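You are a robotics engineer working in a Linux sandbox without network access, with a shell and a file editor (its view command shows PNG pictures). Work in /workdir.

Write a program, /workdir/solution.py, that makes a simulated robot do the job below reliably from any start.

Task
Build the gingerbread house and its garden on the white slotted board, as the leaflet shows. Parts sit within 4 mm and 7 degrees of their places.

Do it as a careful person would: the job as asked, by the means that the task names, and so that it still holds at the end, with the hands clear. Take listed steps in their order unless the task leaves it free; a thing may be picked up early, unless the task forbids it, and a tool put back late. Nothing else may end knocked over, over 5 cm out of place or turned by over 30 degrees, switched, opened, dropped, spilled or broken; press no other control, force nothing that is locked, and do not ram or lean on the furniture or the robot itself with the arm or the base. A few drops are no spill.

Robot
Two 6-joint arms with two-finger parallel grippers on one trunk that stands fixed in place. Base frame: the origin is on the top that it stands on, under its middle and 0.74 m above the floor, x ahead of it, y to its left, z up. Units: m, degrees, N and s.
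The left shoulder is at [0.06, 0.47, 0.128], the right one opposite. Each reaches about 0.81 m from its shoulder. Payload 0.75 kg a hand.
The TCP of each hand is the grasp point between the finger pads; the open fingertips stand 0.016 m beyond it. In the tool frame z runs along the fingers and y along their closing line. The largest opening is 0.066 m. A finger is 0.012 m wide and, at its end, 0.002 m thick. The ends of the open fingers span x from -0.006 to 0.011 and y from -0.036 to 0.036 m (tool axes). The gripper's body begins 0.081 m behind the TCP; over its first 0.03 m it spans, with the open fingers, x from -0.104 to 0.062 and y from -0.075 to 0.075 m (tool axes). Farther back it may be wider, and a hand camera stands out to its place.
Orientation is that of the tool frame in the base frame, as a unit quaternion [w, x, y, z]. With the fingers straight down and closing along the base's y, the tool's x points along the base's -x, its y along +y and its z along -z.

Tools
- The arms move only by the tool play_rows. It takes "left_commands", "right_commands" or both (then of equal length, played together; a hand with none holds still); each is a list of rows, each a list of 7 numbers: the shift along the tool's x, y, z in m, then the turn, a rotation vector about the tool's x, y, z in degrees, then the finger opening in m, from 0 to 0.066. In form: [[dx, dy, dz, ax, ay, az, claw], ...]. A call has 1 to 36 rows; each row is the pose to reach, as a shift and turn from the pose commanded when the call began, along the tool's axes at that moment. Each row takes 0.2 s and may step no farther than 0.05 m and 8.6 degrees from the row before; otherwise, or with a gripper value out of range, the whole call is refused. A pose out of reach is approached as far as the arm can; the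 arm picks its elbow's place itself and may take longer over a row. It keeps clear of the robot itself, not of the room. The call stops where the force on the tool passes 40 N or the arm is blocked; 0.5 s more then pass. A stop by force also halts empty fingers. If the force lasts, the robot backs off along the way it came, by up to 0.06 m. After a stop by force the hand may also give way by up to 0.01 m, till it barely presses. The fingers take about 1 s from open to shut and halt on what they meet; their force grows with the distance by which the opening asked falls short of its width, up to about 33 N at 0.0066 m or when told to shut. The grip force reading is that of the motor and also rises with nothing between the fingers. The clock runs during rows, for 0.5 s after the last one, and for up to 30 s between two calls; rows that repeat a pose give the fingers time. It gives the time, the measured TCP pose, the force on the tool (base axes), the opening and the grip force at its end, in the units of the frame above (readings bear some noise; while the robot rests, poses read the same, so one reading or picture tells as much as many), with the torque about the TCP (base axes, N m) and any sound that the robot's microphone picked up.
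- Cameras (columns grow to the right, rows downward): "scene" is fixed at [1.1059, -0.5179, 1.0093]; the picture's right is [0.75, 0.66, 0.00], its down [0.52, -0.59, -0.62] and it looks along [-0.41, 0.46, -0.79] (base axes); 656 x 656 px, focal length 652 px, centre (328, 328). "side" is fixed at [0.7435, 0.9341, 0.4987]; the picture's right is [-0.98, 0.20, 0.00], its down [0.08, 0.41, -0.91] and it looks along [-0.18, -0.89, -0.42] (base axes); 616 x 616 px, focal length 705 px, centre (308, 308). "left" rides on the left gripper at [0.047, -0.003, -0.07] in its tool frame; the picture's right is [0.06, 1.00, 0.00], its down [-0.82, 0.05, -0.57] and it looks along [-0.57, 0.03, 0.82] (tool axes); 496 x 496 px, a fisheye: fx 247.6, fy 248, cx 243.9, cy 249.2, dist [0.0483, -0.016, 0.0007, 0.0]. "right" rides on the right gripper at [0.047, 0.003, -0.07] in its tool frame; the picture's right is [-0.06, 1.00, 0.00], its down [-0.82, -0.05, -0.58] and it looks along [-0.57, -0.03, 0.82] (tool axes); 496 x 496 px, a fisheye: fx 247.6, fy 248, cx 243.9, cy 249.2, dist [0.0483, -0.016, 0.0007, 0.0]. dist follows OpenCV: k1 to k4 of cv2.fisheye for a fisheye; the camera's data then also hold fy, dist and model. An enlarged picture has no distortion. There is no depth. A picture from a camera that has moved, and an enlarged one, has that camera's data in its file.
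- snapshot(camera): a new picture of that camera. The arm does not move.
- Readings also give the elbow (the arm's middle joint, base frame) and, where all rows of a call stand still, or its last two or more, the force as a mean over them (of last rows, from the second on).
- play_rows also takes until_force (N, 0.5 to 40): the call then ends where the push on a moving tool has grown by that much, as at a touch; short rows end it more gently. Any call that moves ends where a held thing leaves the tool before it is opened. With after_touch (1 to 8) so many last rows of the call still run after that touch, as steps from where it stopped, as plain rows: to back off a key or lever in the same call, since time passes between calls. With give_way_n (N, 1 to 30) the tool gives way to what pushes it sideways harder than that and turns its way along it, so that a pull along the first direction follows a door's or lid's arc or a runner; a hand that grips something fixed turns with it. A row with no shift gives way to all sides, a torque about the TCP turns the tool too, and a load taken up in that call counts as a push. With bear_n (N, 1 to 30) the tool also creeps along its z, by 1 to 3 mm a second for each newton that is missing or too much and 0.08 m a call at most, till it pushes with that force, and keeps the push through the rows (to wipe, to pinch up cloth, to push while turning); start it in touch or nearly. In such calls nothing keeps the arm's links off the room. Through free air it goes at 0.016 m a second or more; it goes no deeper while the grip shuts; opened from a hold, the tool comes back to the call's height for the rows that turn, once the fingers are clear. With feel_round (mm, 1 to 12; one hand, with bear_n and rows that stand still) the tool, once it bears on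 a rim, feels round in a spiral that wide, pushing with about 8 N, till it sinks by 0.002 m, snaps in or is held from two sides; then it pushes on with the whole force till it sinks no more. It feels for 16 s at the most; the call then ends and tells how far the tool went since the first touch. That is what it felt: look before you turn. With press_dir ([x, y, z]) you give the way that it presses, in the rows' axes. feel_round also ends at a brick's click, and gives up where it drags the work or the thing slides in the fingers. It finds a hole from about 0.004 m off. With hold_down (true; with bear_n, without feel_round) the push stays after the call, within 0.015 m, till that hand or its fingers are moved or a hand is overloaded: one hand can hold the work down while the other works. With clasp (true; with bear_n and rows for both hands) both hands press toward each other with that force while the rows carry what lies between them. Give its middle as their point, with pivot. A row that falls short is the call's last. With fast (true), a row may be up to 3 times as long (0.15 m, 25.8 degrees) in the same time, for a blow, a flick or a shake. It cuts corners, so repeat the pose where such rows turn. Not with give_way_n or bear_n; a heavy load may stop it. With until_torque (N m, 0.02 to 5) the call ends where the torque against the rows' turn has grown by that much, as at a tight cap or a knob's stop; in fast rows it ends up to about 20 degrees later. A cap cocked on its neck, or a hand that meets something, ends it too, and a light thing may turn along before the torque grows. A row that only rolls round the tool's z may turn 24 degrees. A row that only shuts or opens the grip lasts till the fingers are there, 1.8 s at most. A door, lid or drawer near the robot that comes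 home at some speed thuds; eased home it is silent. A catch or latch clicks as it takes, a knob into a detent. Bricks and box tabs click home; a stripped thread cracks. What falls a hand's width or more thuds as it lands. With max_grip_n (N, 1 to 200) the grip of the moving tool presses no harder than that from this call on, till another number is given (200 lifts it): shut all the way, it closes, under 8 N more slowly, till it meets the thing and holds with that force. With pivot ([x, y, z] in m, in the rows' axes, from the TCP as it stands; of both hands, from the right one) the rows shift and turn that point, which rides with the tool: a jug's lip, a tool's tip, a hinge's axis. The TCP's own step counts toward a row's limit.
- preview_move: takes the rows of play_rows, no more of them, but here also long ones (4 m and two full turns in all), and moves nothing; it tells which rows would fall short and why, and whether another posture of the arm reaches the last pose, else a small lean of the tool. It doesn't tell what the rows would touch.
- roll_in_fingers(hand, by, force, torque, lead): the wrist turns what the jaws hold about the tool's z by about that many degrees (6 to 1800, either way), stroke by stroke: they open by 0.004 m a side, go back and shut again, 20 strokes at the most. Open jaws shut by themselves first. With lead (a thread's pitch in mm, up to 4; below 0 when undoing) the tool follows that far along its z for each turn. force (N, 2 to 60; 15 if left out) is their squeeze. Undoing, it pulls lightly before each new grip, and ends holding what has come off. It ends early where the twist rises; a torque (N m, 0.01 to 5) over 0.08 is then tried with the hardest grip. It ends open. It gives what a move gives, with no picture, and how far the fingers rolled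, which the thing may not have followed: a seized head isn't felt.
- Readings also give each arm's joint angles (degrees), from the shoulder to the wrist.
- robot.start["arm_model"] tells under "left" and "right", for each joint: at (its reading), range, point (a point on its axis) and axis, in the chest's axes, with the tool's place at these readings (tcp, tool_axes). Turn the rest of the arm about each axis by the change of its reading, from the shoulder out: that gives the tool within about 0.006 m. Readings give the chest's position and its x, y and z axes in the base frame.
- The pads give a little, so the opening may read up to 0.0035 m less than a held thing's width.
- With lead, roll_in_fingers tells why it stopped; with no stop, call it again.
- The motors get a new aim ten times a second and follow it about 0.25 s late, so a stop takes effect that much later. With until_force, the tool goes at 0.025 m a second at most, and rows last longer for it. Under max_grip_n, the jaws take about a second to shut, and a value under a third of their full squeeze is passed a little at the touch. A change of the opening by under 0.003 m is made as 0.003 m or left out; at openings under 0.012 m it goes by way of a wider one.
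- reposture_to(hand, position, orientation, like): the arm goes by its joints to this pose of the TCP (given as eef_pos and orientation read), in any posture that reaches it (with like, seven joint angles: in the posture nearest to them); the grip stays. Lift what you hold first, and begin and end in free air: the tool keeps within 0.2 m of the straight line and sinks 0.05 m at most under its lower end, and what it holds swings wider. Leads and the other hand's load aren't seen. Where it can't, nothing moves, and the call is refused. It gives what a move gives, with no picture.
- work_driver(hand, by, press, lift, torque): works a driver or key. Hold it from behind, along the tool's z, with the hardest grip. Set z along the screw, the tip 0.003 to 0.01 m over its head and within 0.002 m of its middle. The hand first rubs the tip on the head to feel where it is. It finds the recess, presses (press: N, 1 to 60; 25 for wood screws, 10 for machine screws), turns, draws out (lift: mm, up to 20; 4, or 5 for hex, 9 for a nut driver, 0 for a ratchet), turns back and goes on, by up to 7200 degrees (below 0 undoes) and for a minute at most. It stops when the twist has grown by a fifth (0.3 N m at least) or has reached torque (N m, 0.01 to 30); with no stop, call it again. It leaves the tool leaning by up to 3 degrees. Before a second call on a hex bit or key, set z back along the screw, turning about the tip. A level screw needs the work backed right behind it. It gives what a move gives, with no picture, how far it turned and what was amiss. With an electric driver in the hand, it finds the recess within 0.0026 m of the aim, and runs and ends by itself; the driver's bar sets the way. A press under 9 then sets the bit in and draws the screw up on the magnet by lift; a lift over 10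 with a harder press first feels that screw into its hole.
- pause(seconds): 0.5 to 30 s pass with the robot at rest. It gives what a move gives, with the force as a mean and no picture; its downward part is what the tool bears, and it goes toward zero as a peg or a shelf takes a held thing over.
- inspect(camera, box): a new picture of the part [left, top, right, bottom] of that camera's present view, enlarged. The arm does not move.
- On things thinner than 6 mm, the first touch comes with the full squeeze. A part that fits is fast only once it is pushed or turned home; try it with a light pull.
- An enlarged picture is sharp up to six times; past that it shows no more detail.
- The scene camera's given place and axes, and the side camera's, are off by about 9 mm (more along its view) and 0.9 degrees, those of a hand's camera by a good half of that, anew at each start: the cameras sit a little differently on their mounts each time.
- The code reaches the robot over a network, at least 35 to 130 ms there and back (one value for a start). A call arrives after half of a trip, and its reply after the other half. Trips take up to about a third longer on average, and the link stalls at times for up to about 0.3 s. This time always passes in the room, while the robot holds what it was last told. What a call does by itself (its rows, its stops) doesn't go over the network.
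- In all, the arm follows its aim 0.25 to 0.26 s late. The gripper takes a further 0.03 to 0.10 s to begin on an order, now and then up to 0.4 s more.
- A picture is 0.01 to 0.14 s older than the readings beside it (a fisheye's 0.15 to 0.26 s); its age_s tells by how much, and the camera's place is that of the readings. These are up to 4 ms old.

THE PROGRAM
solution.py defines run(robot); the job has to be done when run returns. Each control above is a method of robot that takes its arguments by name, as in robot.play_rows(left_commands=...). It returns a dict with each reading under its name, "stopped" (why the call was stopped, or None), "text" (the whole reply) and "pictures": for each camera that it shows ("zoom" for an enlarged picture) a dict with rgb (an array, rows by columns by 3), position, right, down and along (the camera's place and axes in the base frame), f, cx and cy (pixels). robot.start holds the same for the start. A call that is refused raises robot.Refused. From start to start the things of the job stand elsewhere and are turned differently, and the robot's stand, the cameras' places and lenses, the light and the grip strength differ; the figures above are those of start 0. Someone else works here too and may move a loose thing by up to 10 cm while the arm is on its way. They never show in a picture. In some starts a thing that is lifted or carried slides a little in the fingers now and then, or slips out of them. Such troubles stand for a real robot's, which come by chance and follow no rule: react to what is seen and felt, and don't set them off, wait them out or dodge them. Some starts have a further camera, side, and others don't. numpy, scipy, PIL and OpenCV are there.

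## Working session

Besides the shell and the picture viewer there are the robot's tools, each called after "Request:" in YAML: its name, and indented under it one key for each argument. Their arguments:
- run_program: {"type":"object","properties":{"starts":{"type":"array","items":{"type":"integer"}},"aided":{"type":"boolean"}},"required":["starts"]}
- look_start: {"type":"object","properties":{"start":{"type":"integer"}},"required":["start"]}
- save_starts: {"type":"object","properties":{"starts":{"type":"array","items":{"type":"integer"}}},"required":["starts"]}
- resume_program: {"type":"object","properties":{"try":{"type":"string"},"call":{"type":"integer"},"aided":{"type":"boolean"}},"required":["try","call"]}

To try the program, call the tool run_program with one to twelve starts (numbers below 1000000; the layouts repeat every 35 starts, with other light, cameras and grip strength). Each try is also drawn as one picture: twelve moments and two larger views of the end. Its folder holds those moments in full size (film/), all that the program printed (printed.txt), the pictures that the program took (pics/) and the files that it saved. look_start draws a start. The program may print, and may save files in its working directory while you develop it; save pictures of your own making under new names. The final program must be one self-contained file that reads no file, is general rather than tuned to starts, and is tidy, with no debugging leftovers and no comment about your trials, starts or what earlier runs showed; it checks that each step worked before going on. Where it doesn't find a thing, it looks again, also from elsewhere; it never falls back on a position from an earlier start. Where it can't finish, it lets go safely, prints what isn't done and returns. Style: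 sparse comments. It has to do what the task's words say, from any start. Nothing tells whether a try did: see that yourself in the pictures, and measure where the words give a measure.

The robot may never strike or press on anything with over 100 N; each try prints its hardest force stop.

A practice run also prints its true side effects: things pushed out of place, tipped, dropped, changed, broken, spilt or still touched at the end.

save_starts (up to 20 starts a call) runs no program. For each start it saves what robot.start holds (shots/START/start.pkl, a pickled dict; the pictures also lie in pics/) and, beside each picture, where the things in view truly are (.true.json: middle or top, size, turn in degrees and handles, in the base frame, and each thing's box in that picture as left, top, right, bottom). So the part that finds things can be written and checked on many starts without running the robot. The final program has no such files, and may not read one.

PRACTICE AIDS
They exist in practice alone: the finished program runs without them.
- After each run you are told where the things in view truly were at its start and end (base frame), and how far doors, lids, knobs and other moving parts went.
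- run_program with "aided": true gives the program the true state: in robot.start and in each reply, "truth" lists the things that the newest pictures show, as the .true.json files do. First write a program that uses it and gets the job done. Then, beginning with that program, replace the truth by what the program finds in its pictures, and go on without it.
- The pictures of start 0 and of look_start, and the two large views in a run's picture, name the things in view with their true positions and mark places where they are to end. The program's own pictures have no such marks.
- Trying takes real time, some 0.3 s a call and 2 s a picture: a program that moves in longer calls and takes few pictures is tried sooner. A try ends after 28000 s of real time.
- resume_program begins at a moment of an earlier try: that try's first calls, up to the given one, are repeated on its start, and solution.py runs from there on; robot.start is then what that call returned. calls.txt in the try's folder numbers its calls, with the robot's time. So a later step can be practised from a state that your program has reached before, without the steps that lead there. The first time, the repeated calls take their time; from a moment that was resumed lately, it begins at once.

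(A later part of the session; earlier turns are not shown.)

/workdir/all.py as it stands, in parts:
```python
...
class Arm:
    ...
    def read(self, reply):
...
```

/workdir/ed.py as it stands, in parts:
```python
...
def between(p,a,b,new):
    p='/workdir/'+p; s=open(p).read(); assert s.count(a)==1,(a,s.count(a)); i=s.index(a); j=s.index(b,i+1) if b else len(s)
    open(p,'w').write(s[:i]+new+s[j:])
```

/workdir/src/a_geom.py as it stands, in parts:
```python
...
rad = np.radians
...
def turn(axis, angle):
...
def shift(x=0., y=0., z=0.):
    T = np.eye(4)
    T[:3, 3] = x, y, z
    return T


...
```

```bash
cd /workdir && cat src/e_plan.py src/f_world.py
```

```text
# ---------------------------------------------------------------- keeping clear

def clearance(shape, poses, others, cap, table=True):
    """The least distance, up to cap, between a shape at each of these poses and the others or the table."""
    least = np.minimum(apply(poses, shape.corners)[..., 2].min(1), cap) if table else np.full(len(poses), float(cap))
    for other in others:
        rel = inv(other.T) @ poses
        near = np.flatnonzero(other.shape.distance(apply(rel, shape.centre[None])[:, 0]) < shape.radius + cap)
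        if len(near):
            reach = shape.distance(apply(inv(rel[near]), other.shape.centre[None])[:, 0])
            near = near[reach < other.shape.radius + cap]
        if len(near):
            least[near] = np.min([least[near], other.shape.distance(apply(rel[near], shape.cloud)).min(1),
                                  shape.distance(apply(inv(rel[near]), other.shape.cloud)).min(1)], 0)
    return least


def room(arm, q, others, opening, cap, load=None, table=True):
    """The clearance of the arm and its load at each posture, beyond what its coarser parts need anyway."""
    upper, fore, tool = arm.poses(q)
    items = [(f, tool @ shift(y=s * opening / 2), 0) for f, s in zip(FINGERS, (1, -1))]
    items += [(shape, tool, 3) for shape in PALM] + [(LINKS[0], upper, 10), (LINKS[1], fore, 10)]
    items += [(load.shape, tool @ load.rel, 0)] if load else []
    return np.min([clearance(shape, poses, others, cap + need, table) - need for shape, poses, need in items], 0)


def raised(arm, q, height):
    """The posture with the tool that much higher, drawn towards the shoulder as far as need be."""
    T = arm.poses(q)[2]
    inward = unit((arm.base[:3, 3] - T[:3, 3]) * [1, 1, 0])
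    options = arm.joints(np.array([shift(*(inward * d + UP * height)) @ T for d in (0, 25, 50, 80, 120)]))
    options[:, 5] = np.clip(q[5] + wrap(options[:, 5] - q[5]), LOWEST[5] + .01, HIGHEST[5] - .01)
    cost = np.minimum(strain(options), 99) + np.arange(5) * .7
    return options[cost.argmin()] if cost.min() < 99 else q - [0, height / 500, 0, 0, 0, 0]


def route(arm, goal, others, opening):
    """Postures that lead to the goal well clear of everything."""
    best = (-np.inf, None)
    ways = [[arm.q, goal]]
    for top in (0, 35, 70, 110, 160, 220):
        heights = [arm.poses(q)[2][2, 3] for q in (arm.q, goal)]
        a, b = (raised(arm, q, max(heights) + top - z) for q, z in zip((arm.q, goal), heights))
        ways.append([arm.q, a, b, goal])
    ways.append([arm.q, a, np.r_[a[0], b[1:]], b, goal])
    ways.append([arm.q, a, np.r_[b[0], a[1:]], b, goal])
    for way in ways:
        q = np.vstack([arm.q, arm.timed(way, 14.)])
        free = room(arm, q, others, opening, 22, arm.held)
        gone = np.r_[0, np.cumsum(norm(np.diff(arm.poses(q)[2][:, :3, 3], axis=0), axis=1))]
        need = np.minimum(20, np.minimum(free[0] - 2 + .2 * gone, free[-1] - 2 + .2 * (gone[-1] - gone)))
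        best = max(best, ((free - need).min(), way), key=lambda b: b[0])
        if best[0] >= 0:
            break
    log('  route', [i for i, w in enumerate(ways) if w is best[1]], best[0], level=2)  #D
    if best[0] < -12:
        raise Interrupted('no free way')
    return best[1]


# ---------------------------------------------------------------- grasps

def pinch(point, frame, tilt):
    """The tool with its pads at a point: it closes along the frame's y and leans about that axis."""
    return shift(*point) @ frame @ turn(1, rad(tilt)) @ DOWN @ shift(*-PAD)


def symmetries(kind):
    return turn(2, rad(np.arange(0, 360, 15 if kind in LOLLIPOPS else 180)))


@functools.lru_cache(None)
def grasps(kind):
    """The ways to hold a thing: the tool's poses in its frame, the widths gripped and the costs."""
    shape, rows, one, across = SHAPES[kind], [], np.eye(4), turn(2, rad(90))
    if kind in LOLLIPOPS:
        rows = [(pinch((0, 0, STICK), one, t), 2 * BALL, (t / 60) ** 2) for t in range(-100, 101, 10)]
    elif kind == 'roof':
        rows = [(pinch((0, 0, 15), turn(2, rad(a)), t), 22, (t / 35) ** 2)
                for a in range(0, 180, 15) for t in range(-50, 51, 10)]
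    elif kind == 'chimney':
        rows = [(pinch((0, 0, z), F, t), 23, (t / 60) ** 2 + abs(z - 21) / 6)
                for F in (one, across) for z in (18, 21, 24) for t in range(-100, 101, 10)]
    elif kind == 'door':
        rows = [(pinch((0, y, z), across, t), 28, (t / 45) ** 2 + abs(y) / 3 + abs(z - 38) / 12)
                for y in (-1.5, 0, 1.5) for z in (32, 38, 42) for t in range(-60, 61, 6)]
    else:
        ring = np.array([(x, 0, z) for x, z in arc(1, 0, 0, 345)])
        liked = min(shape.high[2] - 14, 50)
        for x, z in itertools.product(range(-42, 43, 6), np.arange(shape.high[2] - 6, 22, -5)):
            cover = np.mean(shape.distance(np.vstack([ring * r + (x, 0, z) for r in (2, 4, 6)])) < 0)
            rows += [(pinch((x, 0, z), one, t), 8, (t / 35) ** 2 + (x / 16) ** 2 + ((z - liked) / 20) ** 2 + 8 * (1 - cover))
                     for t in range(-50, 51, 10) if cover > .7]
    return [np.array(column) for column in zip(*rows)]


def gape(width):
    return np.minimum(width + 18, 66)


class Stance:
    """The cost of having the hand on a thing at each of some poses with each grasp; clearance is checked on demand."""

    def __init__(self, arm, poses, tools, widths, others, lift):
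        self.arm, self.widths, self.others = arm, widths, others
        T = poses[None] @ tools[:, None]
        self.q = arm.joints(np.stack([T, T @ shift(z=-18), T @ shift(z=-45), shift(z=lift) @ T], 2))
        self.cost = strain(self.q).max(2) + 20 * (np.ptp(self.q[..., 5], axis=2) > 3)
        self.checked = ~np.isfinite(self.cost)

    def check(self, rows):
        columns = self.cost[rows].argmin(1)
        fresh = ~self.checked[rows, columns]
        for width in np.unique(self.widths[rows[fresh]]):
            i = fresh & (self.widths[rows] == width)
            q = self.q[rows[i], columns[i], :3]
            free = room(self.arm, q.reshape(-1, 6), self.others, gape(width), 9).reshape(-1, 3).min(1)
            self.cost[rows[i], columns[i]] += np.where(free < 1, np.inf, ((9 - free) / 3.5) ** 2)
        self.checked[rows, columns] = True
        return not fresh[0]


def choose(costs, *stances):
    """The grasp that suits all these stances best: its cost, its index, and the pose chosen in each."""
    for _ in range(60):
        total = costs + sum(s.cost.min(1) for s in stances)
        rows = np.argsort(total)[:min(16, np.isfinite(total).sum())]
        if not len(rows):
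            break
        if all([s.check(rows) for s in stances]):
            return (total[rows[0]], rows[0], *[s.cost[rows[0]].argmin() for s in stances])
    return (np.inf,) + (0,) * (1 + len(stances))


# ---------------------------------------------------------------- the table and what is on it

class World:
    """Keeps track of all things, and moves the arms among them."""

    def __init__(self, robot):
        self.robot, self.things = robot, []
        self.arms = {name: Arm(robot, name) for name in ('right', 'left')}
        self.scene = Body('camera', camera_pose(robot.start['pictures']['scene']))
        self.scene.doubt(6, 6, 9, .7, .7, .7)
        self.whole = View(robot.start['pictures']['scene'], self.scene)

    def named(self, *kinds):
        return [b for b in self.things if b.kind in kinds]

    def others(self, *bodies):
        return [b for b in self.things if b not in bodies]

    def shade(self):
        return [b for arm in self.arms.values() for b in arm.fingers + arm.palm[1:] + arm.links]

    def overview(self):
        picture = self.robot.snapshot(camera='scene')['pictures']['scene']
        return View(picture, self.scene, [body.frozen() for body in self.shade()])

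    def glance(self, arm):
        return arm.view(self.shade())

    def zoom(self, point, size):
        side = self.whole.size.min()
        half = np.clip(size * self.whole.f[0] / norm(point - self.scene.T[:3, 3]), side / 6, side - 2) / 2
        u = np.clip(self.whole.project(point), half + 1, self.whole.size - half - 1)
        corners = [int(v) for v in (*(u - int(half)), *(u + int(half)))]
        picture = self.robot.inspect(camera='scene', box=corners)['pictures']['zoom']
        return View(picture, self.scene, [body.frozen() for body in self.shade()])

    def riders(self, body):
        return [b for b in self.things if body in b.line()]

    def observe(self, views, *subjects):
        """Fits the arms, the bases and the subjects to these pictures."""
        arms = [a for a in self.arms.values() if any(v.camera is a.camera for v in views) or a.held in subjects]
        free = {a.tool: a.uncertainty() for a in arms}
        free.update({body: body.cov + spread(.2, .2, .2, .2, .2, .2) for body in subjects})
        free.update({body: body.cov + spread(.3, .3, 0, 0, 0, .06) for body in self.named(*BASES)})
        if any(v.camera is self.scene for v in views):
            free[self.scene] = self.scene.cov + spread(.2, .2, .2, .005, .005, .005)
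        firm = [b for b in self.things if b.kind in BASES or b.parent in self.things]
        fixed = [b for b in firm if not set(b.line()) & set(subjects)]
        fit = Fit(views, firm + [b for b in subjects if b not in firm], free, self.things)
        fit.search([b for b in free if b not in subjects], fixed)
        for body in subjects:
            fit.search([body], self.riders(body))
        fit.refine()
        fit.sound = fit.share(*fit.shown) > .4
        log('  observe', ''.join('h' if v.camera is not self.scene else 's' for v in views), 'share %.2f' % fit.share(*fit.shown), sum(fit.seen.values()),  #D
            *['| %s %.2f/%d %s' % (b.kind, fit.share(b), fit.seen.get(b, 0), tw(inv(r) @ b.rel)) for b, r in zip(fit.free, fit.start) if b in subjects or apart(r, b.rel)[0] > 2],  #D
            'rec', record(self, views, fit))  #D
        if not fit.sound:
            fit.undo()
            return fit
        for body, rel in zip(fit.free, fit.start):
            if body in subjects and fit.share(*self.riders(body)) < .3:
                body.rel = rel
            else:
                body.cov = fit.covariance(body)
        for arm in arms:
            arm.learn(arm.tool.cov)
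        return fit

    def travel(self, arm, goal, opening=None):
        """Brings the arm to a posture by a free way."""
        opening = arm.opening if opening is None else opening
        way = route(arm, goal, self.others(arm.held), arm.width if arm.held else max(opening, arm.width))
        arm.follow(arm.timed(way, 26. if arm.held else 34.), opening)
        if not arm.in_step and room(arm, arm.q[None], self.others(arm.held), arm.width, 20, arm.held)[0] > 12:
            arm.resync()

    def withdraw(self, arm):
        rest = rad([35 * arm.side, -12, 100, 0, 85, 0])
        if np.abs(arm.q - rest).max() > rad(5):
            self.travel(arm, rest)

    def peer(self, arm, point, earlier=(), distance=300):
        """A picture of this point from the hand, from another side than the earlier pictures."""
        tool = np.array([turn(2, a) @ turn(1, t) @ DOWN for a in rad(np.arange(0, 360, 20)) for t in rad([-35, -20, -5, 10, 25])] * 2)
        camera = tool @ arm.camera.rel
        sight = camera[:, :3, :3] @ [0, -.4, .917]
        eye = point - sight * np.repeat([distance, 1.25 * distance], len(tool) // 2)[:, None]
        tool[:, :3, 3] = eye - camera[:, :3, 3]
        q = arm.joints(tool)
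        cost = strain(q) + .3 * norm(q - arm.q, axis=1) + 3 * (1 + sight[:, 2])
        for view in earlier:
            cost += 8 * np.maximum(unit(eye - point) @ unit(view.camera.T[:3, 3] - point) - .7, 0)
        for i in np.argsort(cost)[:np.isfinite(cost).sum()]:
            if room(arm, q[i:i + 1], self.others(arm.held), 66, 40, arm.held)[0] > 35:
                self.travel(arm, q[i], None if arm.held else 66)
                view = self.glance(arm)
                return [view.freeze()] if self.observe([view]).sound else []
        return []

    def nearest(self, point):
        return min(self.arms.values(), key=lambda arm: norm(arm.base[:2, 3] - point[:2]))

    def find_base(self, kind, views):
        best = (0, [])
        for T, _ in propose(kind, views, self.things, 3):
            for a in (0, np.pi)[:1 + (kind == 'board')]:
                base = Body(kind, T @ turn(2, a))
                group = [base] + [Body(k, base.T @ S, base) for k, S in RACK_SEATS.get(kind, ()) if k in TAB]
                fit = Fit(views, group, {base: spread(6, 6, 8, 1, 1, 2)}, self.things + group).search().refine()
                base.T = shift(*base.T[:2, 3]) @ turn(2, yaw_of(base.T))
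                best = max(best, (fit.share(*group), group), key=lambda b: b[0])
        log('base', kind, best[0], best[1] and tw(best[1][0].T))  #D
        if best[0] > .45:
            best[1][0].doubt(8, 8, 0, 0, 0, 2)
            self.things += best[1]
        return best[0] > .45

    def seats(self, base, kind):
        """The free slots or sockets of a rack that take this kind."""
        return [S for k, S in RACK_SEATS[base.kind] if (k == kind or k in LOLLIPOPS and kind in LOLLIPOPS)
                and all(apart(base.T @ S, b.T)[0] > 9 for b in self.things if b.parent is base)]

    def lodge(self, part):
        """Lets the part ride on a base if that alone bears it."""
        part.attach(None)
        for base in self.named(*BASES):
            over = np.abs(apply(inv(base.T), part.centre)[:2]) < base.shape.high[:2] - 5
            if over.all() and apply(part.T, part.shape.corners)[:, 2].min() > 2.8:
                part.attach(base)

    def find(self, kind, views):
        def judged(T):
            part = Body(kind, T)
            for _ in range(2):
                fit = Fit(views, [part], {part: spread(2, 2, 2, 4, 4, 4)}, self.things + [part]).refine()
            part.cov = fit.covariance(part)
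            quality = colour_match(part, views, self.things)
            log('   ', kind, fit.share(part), quality, fit.seen.get(part, 0), part.centre, np.degrees(np.arccos(part.T[2, 2])), level=2)  #D
            return fit.share(part) + min(quality, .5), part

        homes = [base.T @ S for base in self.named(*RACK_SEATS) for S in self.seats(base, kind)]
        merit, part = max([(0, None)] + [judged(T) for T in homes], key=lambda m: m[0])
        if merit < 1.1:
            merit, part = max([(merit, part)] + [judged(T) for T, _ in propose(kind, views, self.things)], key=lambda m: m[0])
        log('find', kind, merit, part and tw(part.T))  #D
        if merit > .75:
            self.things.append(part)
            self.lodge(part)
        return merit > .75

    def seek(self, kinds, point, tries=4):
        """Looks for things of these kinds round a point, from more and more sides. Returns the kinds not found."""
        arm, views, kinds = self.nearest(point), [], list(kinds)
        for k in range(tries):
            aside = 110 * (k > 1) * np.array([np.cos(2.4 * k), np.sin(2.4 * k), 0])
            views += self.peer(arm, point * [1, 1, 0] + aside, views)
            if k:
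                near = views + [self.zoom(point, 430)]
                kinds = [kind for kind in kinds if not self.find(kind, near)]
                log('  seek', kinds, 'rec', record(self, near))  #D
            if not kinds:
                break
        return kinds

    def survey(self):
        """Clears the view, and finds the board, the racks, the leaflet and the loose parts."""
        for arm in self.arms.values():
            arm.resync()
            arm.follow(arm.timed([arm.q, np.r_[rad(35 * arm.side), arm.q[1:]]], 34.))
            self.withdraw(arm)
            arm.calibrate()
        views = [self.overview()]
        for kind in ('garden rack', 'house rack', 'board'):
            if not self.find_base(kind, views):
                raise Interrupted('the %s is not to be seen' % kind)
        self.observe(views)
        views += [self.zoom(b.centre + 15 * UP, 2.5 * b.shape.radius) for b in self.named(*BASES)]
        self.scene.doubt(2, 2, 2, .1, .1, .1)
        for body in self.named(*BASES):
            body.doubt(2, 2, 0, 0, 0, .5)
        self.observe(views)
        self.find_base('leaflet', views[:1])
        self.seek(LOLLIPOPS, self.named('garden rack')[0].centre)
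        self.seek(('roof', 'roof', 'chimney'), self.named('house rack')[0].centre + (30, 0, 0))
```

```bash
cd /workdir && cat src/g_hands.py src/i_job.py
```

```text
# ---------------------------------------------------------------- picking and placing

# How far a part sinks into its place from the first touch.
SUNK = {'roof': 6, 'ridge': 24, 'chimney': 13, 'pointed tree': 70}


class Hands(World):
    """Picks things up and fits them."""

    def plan(self, arm, part, goals, extra=0.):
        """The best way to one of these goals: its cost, the tool's pose on the part, the width gripped, and the goal."""
        tools, widths, costs = grasps(part.kind)
        turns = symmetries(part.kind)
        there = Stance(arm, (goals[:, None] @ turns).reshape(-1, 4, 4), tools, widths, self.others(part), SUNK.get(part.kind, 14) + 25)
        there.cost += np.repeat(np.broadcast_to(extra, len(goals)), len(turns))
        cost, g, i, j = choose(costs, Stance(arm, part.T @ turns, tools, widths, self.things, 40), there)
        return cost, turns[i] @ tools[g], widths[g], goals[j // len(turns)] @ turns[j % len(turns)] @ inv(turns[i])

    def resting_places(self, arm, part):
        """Poses on free spots of the table in which the part would lie still."""
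        grid = np.array([(x, y * arm.side, 10) for x in range(260, 621, 20) for y in range(0, 521, 20)], float)
        free = np.min([b.distance(grid) for b in self.others(part)], 0)
        merit = np.minimum(free, 90) - .1 * np.abs(norm(grid - arm.base[:3, 3], axis=1) - 440)
        if part.kind in LOLLIPOPS:
            attitudes = [turn(1, rad(81))]
        else:
            attitudes = rests(part.kind)[:3 if part.kind == 'chimney' else 1]
        poses = []
        for _ in range(3):
            spot = grid[merit.argmax()]
            merit[norm(grid - spot, axis=1) < 90] = -np.inf
            for R, yaw in itertools.product(attitudes, range(0, 360, 30)):
                T = at(*spot[:2], 0, yaw) @ R @ shift(*-part.shape.centre)
                poses.append(shift(z=-apply(T, part.shape.corners)[:, 2].min()) @ T)
        poses = np.array(poses)
        return poses[clearance(part.shape, poses, self.others(part), 20, table=False) > 12]

    def detour(self, arm, part, goals):
        """Plans to set the part down where it can be taken better, and adds the cost of going on from there."""
        tools, widths, costs = grasps(part.kind)
        turns, places = symmetries(part.kind), self.resting_places(arm, part)
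        if not len(places) or part.kind in TAB:
            return np.inf,
        there = Stance(arm, (goals[:, None] @ turns).reshape(-1, 4, 4), tools, widths, self.others(part), 40)
        for _ in range(12):
            there.check(np.flatnonzero(np.isfinite(there.cost.min(1))))
        again = Stance(arm, (places[:, None] @ turns).reshape(-1, 4, 4), tools, widths, [], 40)
        again.cost[(places[:, None] @ turns @ tools[:, None, None]).reshape(len(tools), -1, 4, 4)[..., 2, 2] > -.62] = np.inf
        onward = (again.cost + (costs + there.cost.min(1))[:, None]).min(0).reshape(len(places), -1).min(1)
        return self.plan(arm, part, places, onward)

    def fetch(self, arm, part, base, seats):
        """Takes the part so that it can go to one of these seats on the base, and returns that seat."""
        cost, tool, width, goal = self.plan(arm, part, base.T @ seats)
        if cost > 9:
            detour = self.detour(arm, part, base.T @ seats)
            log('  detour', cost, detour[0])  #D
            if detour[0] + 2 < cost:
                self.pick(arm, part, *detour[1:3])
                self.lay(arm, None, detour[3])
                cost, tool, width, goal = self.plan(arm, part, base.T @ seats)
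        log('FETCH', part.kind, cost, apply(tool, PAD), 'tilt', np.degrees(np.arccos(-tool[2, 2])))  #D
        if cost == np.inf:
            raise Interrupted('the %s cannot be brought to its place' % part.kind)
        seat = inv(base.T) @ goal
        self.pick(arm, part, tool, width)
        return seat

    def pick(self, arm, part, tool, width):
        back = max(0, tool[:3, 2] @ tool[:3, 3] - (part.shape.corners @ tool[:3, 2]).min()) + 30
        back = next(b for b in (back, .7 * back, 25) if b == 25 or np.isfinite(strain(arm.joints(part.T @ tool @ shift(z=-b - 20)))))
        self.travel(arm, arm.joints(part.T @ tool @ shift(z=-back - 20)), gape(width))
        arm.move(part.T @ tool @ shift(z=-back))
        part.doubt(*(1, 1, .3, 1.5, .5, .5) if part.kind in TAB else (2, 2, 2, 3, 3, 3))
        fit = self.observe([self.glance(arm)], part)
        if not fit.sound or fit.share(part) < .3:
            raise Missing(part)
        arm.move(part.T @ tool @ shift(z=-14), part.T @ tool)
        arm.grip(0)
        log('  gripped', arm.width, arm.reply[arm.name + '_grasp_force'], tw(inv(part.T @ tool) @ arm.tool.T))  #D
        if not width - 4.5 < arm.width < width + 4:
            arm.grip(gape(width))
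            arm.move(arm.tool.T @ shift(z=-back))
            raise Missing(part)
        error = to_twist(shift(*-PAD) @ inv(arm.tool.T) @ part.T @ tool @ shift(*PAD))
        part.parent, part.rel = arm.tool, about(PAD, from_twist(error * [1, 0, 1, 0, 1, 0])) @ inv(tool)
        arm.held, part.cov = part, np.zeros((6, 6))
        arm.carry(shift(z=36) @ part.T)

    def hover(self, arm, pose):
        """Brings the held part to a pose, and measures there how it sits in the hand."""
        part = arm.held
        above = arm.joints(shift(z=22) @ pose() @ inv(part.rel))
        if apart(part.T, pose())[0] > 45:
            self.travel(arm, above if np.isfinite(strain(above)) else raised(arm, arm.joints(pose() @ inv(part.rel)), 22))
        arm.carry(pose())
        part.doubt(2, .2, 2.5, .7, 3, .7, frame=arm.tool.T @ shift(*PAD))
        return self.observe([self.glance(arm), self.zoom(part.centre, 170)], part)

    def release(self, arm, parent):
        part = arm.held
        arm.relax()
        part.attach(parent)
        arm.held = None
        arm.grip(gape(arm.width))
        arm.move(arm.tool.T @ shift(z=-18), arm.tool.T @ shift(z=-45))
        part.doubt(2, 2, 2, 2, 2, 2)
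        return self.observe([self.glance(arm)], part)

    def lay(self, arm, base, seat):
        """Sets the held part down on the table or on top of a base."""
        def pose(height):
            return shift(z=height) @ (seat if base is None else base.T @ seat)

        part = arm.held
        self.hover(arm, lambda: pose(14))
        arm.carry(pose(3), pace=5)
        arm.carry(pose(-2), pace=3, touching=True)
        self.release(arm, None)
        self.lodge(part)

    def slot_in(self, arm, base, seat, attempt):
        """Lowers one corner of the tab, slides it across until it drops into the slot, then brings the rest in."""
        part, half, depth = arm.held, TAB[arm.held.kind], base.shape.high[2] - seat[2, 3]
        S = base.T @ seat
        outward = np.sign((S[:3, 3] - arm.base[:3, 3]) @ S[:3, :3])
        sides = [clearance(part.shape, (S @ shift(0, 10 * s, depth + 12))[None], self.others(part), 10)[0] for s in (1, -1)]
        end, side = outward[0] * (-1) ** (attempt // 2), np.sign(sides[0] - sides[1] - .1 * outward[1] * (-1) ** attempt)
        lean, wide = min(rad(9), 3.5 / half), min(attempt, 2)

        def pose(inset, aside, height, k=1.):
            corner = shift(end * (half - inset), side * aside, depth + height)
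            return base.T @ seat @ corner @ turn(1, end * lean * k) @ shift(-end * half)

        def corner():
            return apply(inv(base.T @ seat) @ part.T, (end * half, 0, 0)) - (end * half, 0, depth)

        self.hover(arm, lambda: pose(3, 10, 14))
        arm.carry(pose(3 + wide, 2.5 + wide, 7), pose(3 + wide, 2.5 + wide, 2.5), pace=5)
        log('  above', corner(), end, side)  #D
        sweep = [pose(3 + wide, 2.5 + wide, -4), pose(3 + wide, -4 - wide, -5)] + [pose(3, 5 + wide, -7)] * (attempt > 0)
        arm.carry(*sweep, pose(3, 0, -7.5), pose(-3, 0, -10), pace=1.6, touching=True)
        log('  swept', corner(), arm.reply[arm.name + '_wrist_force'])  #D
        if corner()[2] < -4.5:
            aside = corner()[1] * side
            arm.carry(pose(-2, aside, -depth, 0), pose(0, aside, -depth - 7, 0), pace=4, touching=True)
            log('  pressed', corner(), arm.reply[arm.name + '_wrist_force'])  #D
            if corner()[2] < 3.5 - depth:
                return True
        arm.relax()
        arm.carry(shift(z=12 - corner()[2]) @ part.T)
        return False

    def sink_in(self, arm, base, seat, attempt):
        """Lowers the part straight into a place whose chamfers guide it, circling a little if it catches."""
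        part = arm.held
        sunk = SUNK.get(part.kind, BOARD_TOP - FLOOR if base.kind == 'board' else 17)

        def pose(height, x=0., y=0.):
            return base.T @ seat @ shift(x, y, height)

        def place():
            return (inv(base.T @ seat) @ part.T)[:3, 3]

        self.hover(arm, lambda: pose(sunk + 12))
        for _ in range(3):
            arm.carry(pose(sunk + 9), pose(sunk + 3), pace=4)
            log('  above', place(), tw(inv(base.T @ seat) @ part.T)[3:])  #D
            if norm(place()[:2]) < 1.2:
                break
        arm.carry(pose(sunk - 6), pace=2.5, touching=True)
        log('  touched', place(), arm.reply[arm.name + '_wrist_force'])  #D
        if place()[2] > sunk - 4:
            spiral = [pose(sunk - 6, .35 * a * np.cos(a), .35 * a * np.sin(a)) for a in np.arange(2, 14, .7)]
            arm.carry(*spiral, pose(sunk - 8), pace=2, touching=True)
            log('  circled', place(), arm.reply[arm.name + '_wrist_force'])  #D
        if place()[2] < sunk - 4:
            x, y, _ = place()
            arm.carry(pose(-4, x / 2, y / 2), pace=5, touching=True)
            log('  pressed', place(), arm.reply[arm.name + '_wrist_force'])  #D
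            if place()[2] > 2:
                arm.carry(*[pose(-7, 3 * np.cos(a), 3 * np.sin(a)) for a in np.arange(0, 9, .9)], pose(-7), pace=3, touching=True)
                log('  wiggled', place(), arm.reply[arm.name + '_wrist_force'])  #D
            if place()[2] < 3:
                return True
        arm.relax()
        arm.carry(shift(z=sunk + 10 - place()[2]) @ part.T)
        return False

    def roof_on(self, arm, base, seat, attempt):
        """Lays the roof on the gables a little too high, and slides it down to their lugs."""
        part, S = arm.held, base.T @ seat
        uphill = np.sign(S[2, 1])

        def pose(up, height):
            return base.T @ seat @ shift(0, uphill * up, height)

        self.hover(arm, lambda: pose(5, 20))
        arm.carry(pose(3.5, 9), pose(3.5, 4), pace=5)
        log('  above', tw(inv(base.T @ seat) @ part.T), uphill)  #D
        arm.carry(pose(3.5, -1.5), pose(-1.5, -2), pace=2, touching=True)
        log('  laid', tw(inv(base.T @ seat) @ part.T), arm.reply[arm.name + '_wrist_force'])  #D
        if apart(base.T @ seat, part.T)[0] < 4.5:
            return True
        arm.carry(pose(5, 20))
        return False

    def fit_in(self, arm, base, seat):
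        """Puts the held part into its seat and lets go."""
        part = arm.held
        way = self.roof_on if part.kind == 'roof' else self.slot_in if part.kind in TAB and part.kind not in SUNK else self.sink_in
        if not any(way(arm, base, seat, attempt) for attempt in range(5)):
            raise Interrupted('the %s does not go in' % part.kind)
        fit = self.release(arm, base)
        log('RESULT', part.kind, tw(inv(seat) @ part.rel), fit.share(part))  #D
        if fit.sound and fit.seen.get(part, 0) > 20 and fit.share(part) < .2:
            raise Missing(part)


# ---------------------------------------------------------------- the job

class Job(Pusher):
    """Goes through the leaflet's steps. Neither arm reaches the whole board, so the board is slid to each in turn."""

    def persist(self, action, *args):
        return action(*args)

    def bench(self, arm, steps):
        """The nearest place for the board at which this arm can do these steps."""
        board, leaflet = self.named('board')[0], self.named('leaflet')
        x0, y0 = board.T[:2, 3]
        best = (np.inf, None)
        for y in arm.side * np.arange(110, 251, 20):
            xs = np.arange(max(425, x0 - .45 * abs(y - y0)), 560, 5)
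            for x in xs:
                T = shift(x, y) @ turn(2, self.home[board][1])
                way = np.array([blend(board.T, T, k) for k in np.linspace(.3, 1, 8)])
                if clearance(board.shape, way, leaflet, 20, table=False).min() > 12:
                    break
            things, worst = [Body('board', T)] + leaflet + [Body(k, T @ S) for k, S in STEPS], 0
            for i in steps:
                kind, S = STEPS[i]
                tools, widths, costs = grasps(kind)
                stance = Stance(arm, T @ S @ symmetries(kind), tools, widths, things[:i + 1 + len(leaflet)], SUNK.get(kind, 14) + 25)
                worst = max(worst, choose(np.where(tools[:, 2, 2] < -.6, costs, np.inf), stance)[0])
                if worst == np.inf:
                    break
            best = min(best, (min(worst, 99) - abs(y) / 1000, T), key=lambda b: b[0])
            if worst < 4.2:
                break
        log('bench', arm.name, best[0], tw(best[1]))  #D
        return best[1]

    def make_room(self, arm, rack, bench):
        """Slides the rack outwards until the board has room at its bench."""
        board = self.named('board')[0]
        edge = (apply(bench, board.shape.corners)[:, 1] * arm.side).max()
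        dy = arm.side * max(edge + 28 + rack.shape.high[1] - arm.side * rack.T[1, 3], 0)
        x = np.clip(465, rack.T[0, 3] - .4 * abs(dy), rack.T[0, 3] + .2 * abs(dy))
        self.slide(rack, at(x, rack.T[1, 3] + dy, 0, np.degrees(yaw_of(rack.T)) * .3), 12)

    def build(self, arm, steps):
        board = self.named('board')[0]
        self.withdraw(self.arms['left' if arm.side < 0 else 'right'])
        for i in steps:
            kind, seat = STEPS[i]
            parts = [p for p in self.named(kind) if p not in self.built.values()]
            part = min(parts, key=lambda p: self.plan(arm, p, (board.T @ seat)[None])[0]) if len(parts) > 1 else parts[0]
            seat = self.fetch(arm, part, board, seat[None])
            self.fit_in(arm, board, seat)
            part.rel, self.built[i] = seat, part
            checkpoint(self, 'step%d' % i)  #D

    def work(self):
        right, left = self.arms['right'], self.arms['left']
        if not self.things:
            self.survey()
            self.built = {}
            self.home = {b: (b.T, yaw_of(b.T)) for b in self.named(*BASES)}
            checkpoint(self, 'survey')  #D
        board, house, garden = [self.named(k)[0] for k in BASES]
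        if 0 not in self.built:
            bench = self.bench(right, range(9))
            self.make_room(left, garden, self.bench(left, range(9, 20)))
            self.make_room(right, house, bench)
            self.slide(board, bench, 12)
            checkpoint(self, 'house')  #D
        self.build(right, [i for i in range(9) if i not in self.built])
        if 9 not in self.built:
            bench = self.bench(left, range(9, 20))
            self.make_room(left, garden, bench)
            self.slide(board, bench, 12)
            checkpoint(self, 'garden')  #D
        self.build(left, [i for i in range(9, 20) if i not in self.built])
        for base in (board, house, garden):
            self.slide(base, self.home[base][0], 20)
        for arm in self.arms.values():
            self.withdraw(arm)
```

```bash
cd /workdir && cat src/h_push.py src/z_debug.txt x3.py sim.py dev.py build.py
```

```text
# ---------------------------------------------------------------- sliding the board and the racks

def slid(base, contacts, strokes, steps=10):
    """The poses that a base goes through while each of these points on it is pushed along its stroke."""
    reach = .55 * np.sqrt(4 * np.prod(base.shape.high[:2]))
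    centre, yaw, poses = np.tile(base.T[:2, 3], (len(contacts), 1)), np.full(len(contacts), yaw_of(base.T)), []
    for k in range(steps):
        r, d = contacts + strokes * (k + .5) / steps - centre - strokes / steps / 2, strokes / steps
        v = (reach ** 2 * d + r * np.sum(r * d, 1)[:, None]) / (reach ** 2 + np.sum(r * r, 1))[:, None]
        centre, yaw = centre + v, yaw + (r[:, 0] * v[:, 1] - r[:, 1] * v[:, 0]) / reach ** 2
        poses.append(turn(2, yaw))
        poses[-1][:, :2, 3] = centre
    return np.stack(poses, 1)


def miss(poses, goal):
    turned = wrap(np.arctan2(poses[..., 1, 0], poses[..., 0, 0]) - yaw_of(goal))
    return np.hypot(norm(poses[..., :2, 3] - goal[:2, 3], axis=-1), 150 * turned)


@functools.lru_cache(None)
def nudges(top):
    """Poses of the shut hand that touch a side face of this height, which stands at x = 0 facing -x, and their costs."""
    tips = np.vstack([finger.edges[:, :3] for finger in FINGERS])
    tools, costs = [], []
    for forward, aside, roll in itertools.product((-15, 0, 15, 30, 45), (-35, -18, 0, 18, 35), (0, 90, 180, 270)):
        T = turn(0, rad(aside)) @ turn(1, rad(-forward)) @ turn(2, rad(roll)) @ DOWN
        T = shift(z=top / 2 - 1 - apply(T, tips)[:, 2].min()) @ T
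        low = apply(T, tips)
        tools.append(shift(-low[low[:, 2] < top, 0].max(), -apply(T, PAD)[1]) @ T)
        costs.append(((forward - 15) / 30) ** 2 + (aside / 30) ** 2)
    return np.array(tools), np.array(costs)


class Pusher(Hands):
    """Slides the bases over the table with a fingertip."""

    def strokes(self, base, goal):
        """Straight pushes that bring the base near the goal, best first: cost, contact frame on the base, stroke."""
        half, rows = base.shape.high, []
        far = norm(goal[:2, 3] - base.T[:2, 3])
        for k, along, slant, length in itertools.product(range(4), np.linspace(-.7, .7, 15), range(-27, 28, 3), (.85, 1, 1.15)):
            frame = turn(2, k * np.pi / 2) @ shift(-half[k % 2], along * half[1 - k % 2])
            stroke = (base.T @ frame @ turn(2, rad(slant)))[:2, 0] * max(far, 15) * length
            if stroke @ (goal[:2, 3] - base.T[:2, 3]) > 0:
                rows.append((abs(slant) / 10, frame, stroke))
        costs, frames, strokes = map(np.array, zip(*rows))
        poses = slid(base, (base.T @ frames)[:, :2, 3], strokes)
        costs = costs + miss(poses[:, -1], goal)
        fixed, chosen = self.named('leaflet', *[k for k in BASES if k != base.kind]), []

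        def gap(T):
            return min(clearance(base.shape, T, fixed, 8, table=False))

        need = min(gap(base.T[None]) - 3, 4)
        for i in np.argsort(costs)[:600]:
            if costs[i] < miss(base.T, goal) - 3 and all(norm(frames[i, :2, 3] - c[1][:2, 3]) > 5 for c in chosen) and gap(poses[i]) > need:
                chosen.append((costs[i], frames[i], strokes[i]))
                if len(chosen) == 9:
                    break
        return chosen

    def plan_push(self, base, goal):
        tools, costs = nudges(base.shape.high[2])
        riders = self.riders(base)
        bases = [b for b in self.named(*BASES) if b is not base]
        best = (np.inf,)
        for cost, frame, stroke in self.strokes(base, goal):
            for arm in self.arms.values():
                T = base.T @ frame @ shift(-2) @ tools
                ways = [T @ shift(z=-55)] + [shift(*stroke * k) @ T for k in (0, .35, .7, 1)] + [shift(*stroke, 45) @ T]
                q = arm.joints(np.stack(ways, 1))
                total = cost / 5 + costs + strain(q).max(1) + 20 * (np.ptp(q[..., 5], axis=1) > 3)
                order = np.argsort(total)[:40]
                order = order[total[order] < best[0]]
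                if not len(order):
                    continue
                near = room(arm, q[order, :2].reshape(-1, 6), [b for b in riders if b is not base], 0, 12, table=False).reshape(-1, 2).min(1)
                rest = room(arm, q[order].reshape(-1, 6), self.others(*riders, *bases), 0, 12, table=False).reshape(-1, 6).min(1)
                squeeze = room(arm, q[order, :2].reshape(-1, 6), bases, 0, 5).reshape(-1, 2).min(1)
                free = np.minimum(near, rest)
                total = total[order] + np.where((free < 3) | (squeeze < -2.5), np.inf, ((12 - free) / 5) ** 2 + ((5 - squeeze) / 3) ** 2)
                if total.min() < best[0]:
                    best = total.min(), arm, frame, tools[order[total.argmin()]], stroke
        return best

    def push(self, base, arm, frame, tool, stroke):
        for other in self.arms.values():
            if other is not arm:
                self.withdraw(other)

        def start():
            return base.T @ frame @ shift(-2) @ tool

        self.travel(arm, arm.joints(start() @ shift(z=-55)), 0)
        arm.move(start() @ shift(z=-35))
        if not self.observe([self.glance(arm)]).sound:
            raise Interrupted('the %s is not to be seen' % base.kind)
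        arm.move(start() @ shift(z=-15), start(), pace=7, touching=True)
        T, way = start(), np.r_[unit(stroke), 0]
        log('  at edge', arm.tool.T[:3, 3] - T[:3, 3], arm.reply[arm.name + '_wrist_force'])  #D
        try:
            arm.move(shift(*2 * way) @ T, pace=4, touching=True, force=4 * way)
            arm.move(shift(*stroke) @ shift(*2 * way) @ T, pace=9, touching=True, force=8 * way)
            log('  pushed', stroke, arm.tool.T[:3, 3] - T[:3, 3], arm.reply[arm.name + '_wrist_force'])  #D
        finally:
            gone = (apply(arm.tool.T, PAD) - apply(T, PAD) - 2 * way)[:2]
            base.T = slid(base, (base.T @ frame)[None, :2, 3], gone[None])[0, -1]
            base.doubt(5, 5, 0, 0, 0, 2.5)
            arm.relax()
            T = shift(*-4 * way) @ arm.tool.T
            arm.move(T, shift(z=20) @ T, shift(z=45) @ T @ shift(z=-10))
            for _ in range(2):
                fit = self.observe([self.glance(arm), self.overview()], base)
                if fit.sound and fit.share(*self.riders(base)) > .55:
                    break
                base.doubt(20, 20, 0, 0, 0, 8)

    def in_the_way(self, base, goal):
        """The loose parts that lean on the base, or that it would run into."""
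        way = np.array([blend(base.T, goal, k) for k in np.linspace(0, 1, 16)])
        found = []
        for part in self.things:
            if part.parent is None and part.kind not in BASES + ('leaflet',):
                free = clearance(base.shape, way, [part], 30, table=False)
                if free[0] < 2 or free.min() < min(14, free[0] - 3):
                    found.append(part)
            elif part.parent is base and part.kind in LOLLIPOPS and part.T[2, 2] < .9:
                found.append(part)
        return found

    def stow(self, part):
        """Puts a loose part on its rack, where it rides along."""
        garden = part.kind in LOLLIPOPS
        arm, rack = self.arms['left' if garden else 'right'], self.named('garden rack' if garden else 'house rack')[0]
        self.withdraw(self.arms['right' if garden else 'left'])
        if garden:
            self.fit_in(arm, rack, self.fetch(arm, part, rack, np.array(self.seats(rack, part.kind))))
            return
        seats = np.array([at(x, y, RACK_TOP, a) for x in range(25, 126, 20) for y in range(-110, 111, 20) for a in range(0, 180, 30)])
        free = clearance(part.shape, rack.T @ seats, self.others(part, rack), 25, table=False)
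        overhang = (np.abs(apply(seats, part.shape.corners)[..., :2]) - rack.shape.high[:2]).max((1, 2))
        merit = np.where(free > 4, free - np.maximum(overhang, 0), -np.inf)
        seats = seats[np.argsort(-merit)[:min(40, np.isfinite(merit).sum())]]
        self.lay(arm, rack, self.fetch(arm, part, rack, seats))

    def slide(self, base, goal, within):
        """Clears the way and pushes the base to the goal."""
        for _ in range(7):
            if miss(base.T, goal) < within:
                return
            far = norm(goal[:2, 3] - base.T[:2, 3])
            for part in self.in_the_way(base, goal):
                self.persist(self.stow, part)
            for count in range(int(far / 220) + 1, int(far / 60) + 2):
                cost, *push = self.plan_push(base, blend(base.T, goal, 1 / count))
                if cost < 12:
                    break
            log('PUSH', base.kind, tw(base.T), 'to', tw(goal), cost, push and (push[0].name, push[1][:2, 3], tw(push[2] @ DOWN)[3:], push[3]))  #D
            if cost == np.inf:
                return
            self.push(base, *push)


import pickle, time as _time, traceback, sys
np.set_printoptions(precision=2, suppress=True, linewidth=250)
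_LOG = {'f': None, 'n': 0, 't0': _time.time(), 'robot': None, 'save': True}


def tw(T):
    v = to_twist(T)
    return np.r_[v[:3], np.degrees(v[3:])].round(1)


def log(*a, level=1):
    if _LOG['f'] is None:
        _LOG['f'] = open('log.txt', 'w', buffering=1)
    print('%4d' % (_time.time() - _LOG['t0']), '#' * (level - 1), *['%.2f' % x if isinstance(x, float) else x for x in a], file=_LOG['f'])


def draw(view, bodies, blockers=None, k=2, crop=None, col=(255, 0, 255), im=None, sp=3):
    if im is None:
        im = cv2.resize(view.rgb[..., ::-1].astype(np.uint8), None, fx=k, fy=k, interpolation=cv2.INTER_CUBIC)
    for b in bodies:
        r = view.edges(b, bodies if blockers is None else blockers, sp / k * 2)
        for u, o in zip(view.project(apply(b.T, r[:, :3])), r[:, 10]):
            cv2.circle(im, tuple(np.round(((u + .5) * k - .5) * 16).astype(int)), 14, col if o else (255, 255, 0), -1, cv2.LINE_AA, 4)
    if crop is not None:
        im = im[crop[1] * k:crop[3] * k, crop[0] * k:crop[2] * k]
    return im


def record(world, views, fit=None):
    """Saves the state of the world with these views."""
    if not _LOG['save']:
        return
    _LOG['n'] += 1
    arms = {n: (a.tool.T, a.width, a.q, a.error.copy()) for n, a in world.arms.items()}
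    V = [dict(jpg=cv2.imencode('.png', v.rgb[..., ::-1].astype(np.uint8))[1], f=v.f, c=v.c, dist=v.dist, T=v.camera.T, shade=[(b.T, (FINGERS + PALM + LINKS).index(b.shape), b.margin) for b in v.shade]) for v in views]
    pickle.dump(dict(views=V, things=[(b.kind, b.T) for b in world.things], parents=[world.things.index(b.parent) if b.parent in world.things else -1 for b in world.things], arms=arms), open('rec%03d.pkl' % _LOG['n'], 'wb'))
    return _LOG['n']


class Counter:
    """Counts the calls, as calls.txt does."""

    def __init__(self, robot, n=0):
        self.robot, self.start, self.Refused, self.n = robot, robot.start, robot.Refused, n

    def __getattr__(self, name):
        def call(**k):
            self.n += 1
            return getattr(self.robot, name)(**k)
        return call


class _P(pickle.Pickler):
    def persistent_id(self, o):
        if isinstance(o, Counter): return ('robot', 0)
        if isinstance(o, Shape): return ('shape', (list(SHAPES.values()) + FINGERS + PALM + LINKS).index(o))
        if isinstance(o, type) and o.__name__ in ('Body', 'Arm', 'View'): return ('class', o.__name__)


def checkpoint(job, name):
    if not _LOG['save']:
        return
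    log('CHECKPOINT', name, 'call', job.robot.n)
    job.whole.maps = {}
    state = dict(job.__dict__); whole = state.pop('whole')
    state['lens'] = dict(f=whole.f[0], cx=whole.c[0] + .5, cy=whole.c[1] + .5, size=whole.size)
    replies = {a: a.reply for a in job.arms.values()}
    for a in replies: a.reply = {k: v for k, v in a.reply.items() if k != 'pictures'}
    _P(open('cp_%s.pkl' % name, 'wb')).dump((job.robot.n, state))


def restore(robot, path):
    class U(pickle.Unpickler):
        def persistent_load(self, i):
            return robot if i[0] == 'robot' else globals()[i[1]] if i[0] == 'class' else (list(SHAPES.values()) + FINGERS + PALM + LINKS)[i[1]]
    robot.n, state = U(open(path, 'rb')).load()
    job = Job.__new__(Job); lens = state.pop('lens'); job.__dict__.update(state)
    job.whole = View(dict(rgb=np.zeros((*lens['size'][::-1], 3)), **lens), job.scene)
    return job
RESUME = None


def run(robot):
    try:
        robot = Counter(robot)
        job = restore(robot, RESUME) if RESUME else Job(robot)
        job.work()
    except Exception:
        log(traceback.format_exc()); print(traceback.format_exc()[-300:])
# kinematic dry run: sim.py START | checkpoint.pkl
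from dev import *
class Fake:
    class Refused(Exception): pass
    def __init__(s,n): s.start=start(n)
def perfect(job):
    rows=[0]
    class F:
        sound=True; seen={}
        def share(s,*a): return 1.
    job.observe=lambda *a:F(); job.glance=job.overview=job.zoom=lambda *a:None
    for arm in job.arms.values():
        def follow(path,opening=None,touching=False,force=None,arm=arm):
            if not touching:
                c=room(arm,np.array(path),job.others(arm.held),arm.width if opening is None else opening,5,arm.held)[3:]
                if len(c) and c.min()<0: print('      TOUCH %.1f'%c.min(),c.argmin(),len(c),traceback.extract_stack()[-3].name)
            rows[0]+=len(path); arm.locate(np.array(path[-1])); arm.aim=arm.q
            if opening is not None: arm.opening=opening; arm.width=arm.width if arm.held else opening
        def grip(o,arm=arm,**k): arm.width=o if o else sys._getframe(1).f_locals.get('width',0); arm.opening=o
        arm.follow=follow; arm.grip=grip; arm.in_step=True
    return rows
_log=log
def log(*a,level=1):
    if level==1 and str(a[0])[:2]!='  ' and a[0]!='RESULT' or a[0]=='  detour': _log(*a)
for a in sys.argv[1:]:
    print('=====',a)
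    if a.isdigit():
        job=Job(Fake(int(a))); B=job.things=true_world(int(a)); B.append(Body('leaflet',at(min(300,B[0].T[0,3]-160),0)))
        h,g=[job.named(k)[0] for k in RACK_SEATS]
        B+=[Body('roof',h.T@at(90,-70,14,70),h),Body('roof',h.T@at(110,80,14,10),h),Body('chimney',h.T@at(20,-40,14,30),h),Body('blue lollipop',g.T@at(-26,0,5),g),
            Body('red lollipop',g.T@at(0,170,2.7,100)@turn(1,rad(81))),Body('green lollipop',g.T@at(-130,0,2.7,10)@turn(1,rad(-81)))]
        job.built={}; job.home={b:(b.T,yaw_of(b.T)) for b in job.named(*BASES)}
    else: job=restore(Counter(Fake(0)),a)
    rows=perfect(job)
    try: job.work()
    except Exception: print(traceback.format_exc()[-700:])
    print('rows',rows,[round(float(miss(b.T,job.home[b][0]))) for b in job.home])
import os
os.environ['OMP_NUM_THREADS']=os.environ['OPENBLAS_NUM_THREADS']='1'
import glob,json,pickle,time,sys
_src=''.join(open(f).read() for f in sorted(glob.glob('/workdir/src/[a-y]_*.py')))+open('/workdir/src/z_debug.txt').read()
open('/workdir/all.py','w').write(_src)
exec(compile(_src,'/workdir/all.py','exec'))
_LOG['f']=sys.stdout; _LOG['save']=False
from mont import mont
from truth import truth
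def load(f):
    p=json.load(open(f[:-4]+'.json')); p['rgb']=cv2.imread(f)[...,::-1].copy(); return p
def start(s): return pickle.load(open(f'/workdir/shots/{s}/start.pkl','rb'))
def true_world(s):
    T=truth(s); b=[t for t in T if 'board' in t['name']][0]
    board=Body('board',at(b['centre'][0]*1e3,b['centre'][1]*1e3,0,b['yaw'])); B=[board]
    for rack,(k1,k2) in (('house rack',('door','ridge')),('garden rack',('notched tree','pointed tree'))):
        P=[np.array([t for t in T if k in t['name']][0]['centre'][:2])*1e3 for k in (k1,k2)]
        Q=[dict(RACK_SEATS[rack])[k][:2,3] for k in (k1,k2)]
        yaw=np.arctan2(*(P[1]-P[0])[::-1])-np.arctan2(*(Q[1]-Q[0])[::-1]); R=turn(2,yaw)
        c=(P[0]+P[1])/2-R[:2,:2]@(Q[0]+Q[1])/2
        r=Body(rack,shift(*c)@R); B.append(r)
        B+=[Body(k,r.T@S,r) for k,S in RACK_SEATS[rack] if k in TAB]
    return B
def rpose(r,h):
    q=r[h+'_orientation']; T=shift(*np.array(r[h+'_eef_pos'])*1e3); T[:3,:3]=Rotation.from_quat([*q[1:],q[0]]).as_matrix(); return T
_s=start(0); camera_pose_rel=inv(rpose(_s,'right'))@camera_pose(_s['pictures']['right'])
def rec(run,n):
    d=pickle.load(open(glob.glob(f'/workdir/runs/{run}*/rec%03d.pkl'%n)[0],'rb')); V=[]
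    for v in d['views']:
        p=dict(rgb=cv2.imdecode(v['jpg'],1)[...,::-1],f=v['f'][0],fy=v['f'][1],cx=v['c'][0]+.5,cy=v['c'][1]+.5,dist=v['dist'],model='fisheye' if v['dist'] is not None else None)
        S=[Body('arm',T,None,(FINGERS+PALM+LINKS)[i]) for T,i,m in v.get('shade',())]
        for b,x in zip(S,v.get('shade',())): b.margin=x[2]
        if 'shade' not in v and v['dist'] is not None: S=[Body('arm',v['T']@inv(camera_pose_rel)@shift(y=s*33),None,f) for s,f in zip((1,-1),FINGERS)]
        V.append(View(p,Body('camera',v['T']),S))
    B=[Body(k,T) for k,T in d['things']]; A=[]
    for T,w,*_ in d['arms'].values():
        A+=[Body('finger',T@shift(y=s*w/2),None,f) for s,f in zip((1,-1),FINGERS)]+[Body('palm',T,None,p) for p in PALM[1:]]
    return V,B,A,d
"""build.py [final | tail.py]: writes solution.py"""
import glob,sys,re
src=''.join(open(f).read() for f in sorted(glob.glob('/workdir/src/[a-y]_*.py')))
if sys.argv[1:]==['final']:
    src=''.join(l for l in src.splitlines(True) if not l.rstrip().endswith('#D'))
else:
    src+=open('/workdir/src/z_debug.txt').read()
    for f in sys.argv[1:]: src+='\n\n'+open(f).read()
compile(src,'solution.py','exec')
open('/workdir/solution.py','w').write(src)
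print(len(src.splitlines()),'lines')
```

```bash
cd /workdir && cat ed.py && python - <<'E'
from ed import *
between('src/g_hands.py','''        S = base.T @ seat
        outward =''','''        def corner():''','''        lean, wide = min(rad(9), 3.5 / half), min(attempt, 2)

        def pose(inset, aside, height, k=1.):
            corner = shift(end * (half - inset), side * aside, depth + height)
            return base.T @ seat @ corner @ turn(1, end * lean * k) @ shift(-end * half)

''')
print(open('src/g_hands.py').read().split('def slot_in')[1][:1200])
E
```

```text
def sub(p,*pairs):
    p='/workdir/'+p; s=open(p).read()
    for a,b in zip(pairs[::2],pairs[1::2]):
        assert s.count(a)==1,(p,a,s.count(a)); s=s.replace(a,b)
    open(p,'w').write(s)
def between(p,a,b,new):
    p='/workdir/'+p; s=open(p).read(); assert s.count(a)==1,(a,s.count(a)); i=s.index(a); j=s.index(b,i+1) if b else len(s)
    open(p,'w').write(s[:i]+new+s[j:])
(self, arm, base, seat, attempt):
        """Lowers one corner of the tab, slides it across until it drops into the slot, then brings the rest in."""
        part, half, depth = arm.held, TAB[arm.held.kind], base.shape.high[2] - seat[2, 3]
        lean, wide = min(rad(9), 3.5 / half), min(attempt, 2)

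        def pose(inset, aside, height, k=1.):
            corner = shift(end * (half - inset), side * aside, depth + height)
            return base.T @ seat @ corner @ turn(1, end * lean * k) @ shift(-end * half)

        def corner():
            return apply(inv(base.T @ seat) @ part.T, (end * half, 0, 0)) - (end * half, 0, depth)

        self.hover(arm, lambda: pose(3, 10, 14))
        arm.carry(pose(3 + wide, 2.5 + wide, 7), pose(3 + wide, 2.5 + wide, 2.5), pace=5)
        log('  above', corner(), end, side)  #D
        sweep = [pose(3 + wide, 2.5 + wide, -4), pose(3 + wide, -4 - wide, -5)] + [pose(3, 5 + wide, -7)] * (attempt > 0)
        arm.carry(*sweep, pose(3, 0, -7.5), pose(-3, 0, -10), pace=1.6, touching=True)
        log('  swept', corner(), arm.reply[arm.name + '_wrist_force'])  #D
        if corner()[2] < -4.5:
            aside = corner()[1] * side
            arm.car
```

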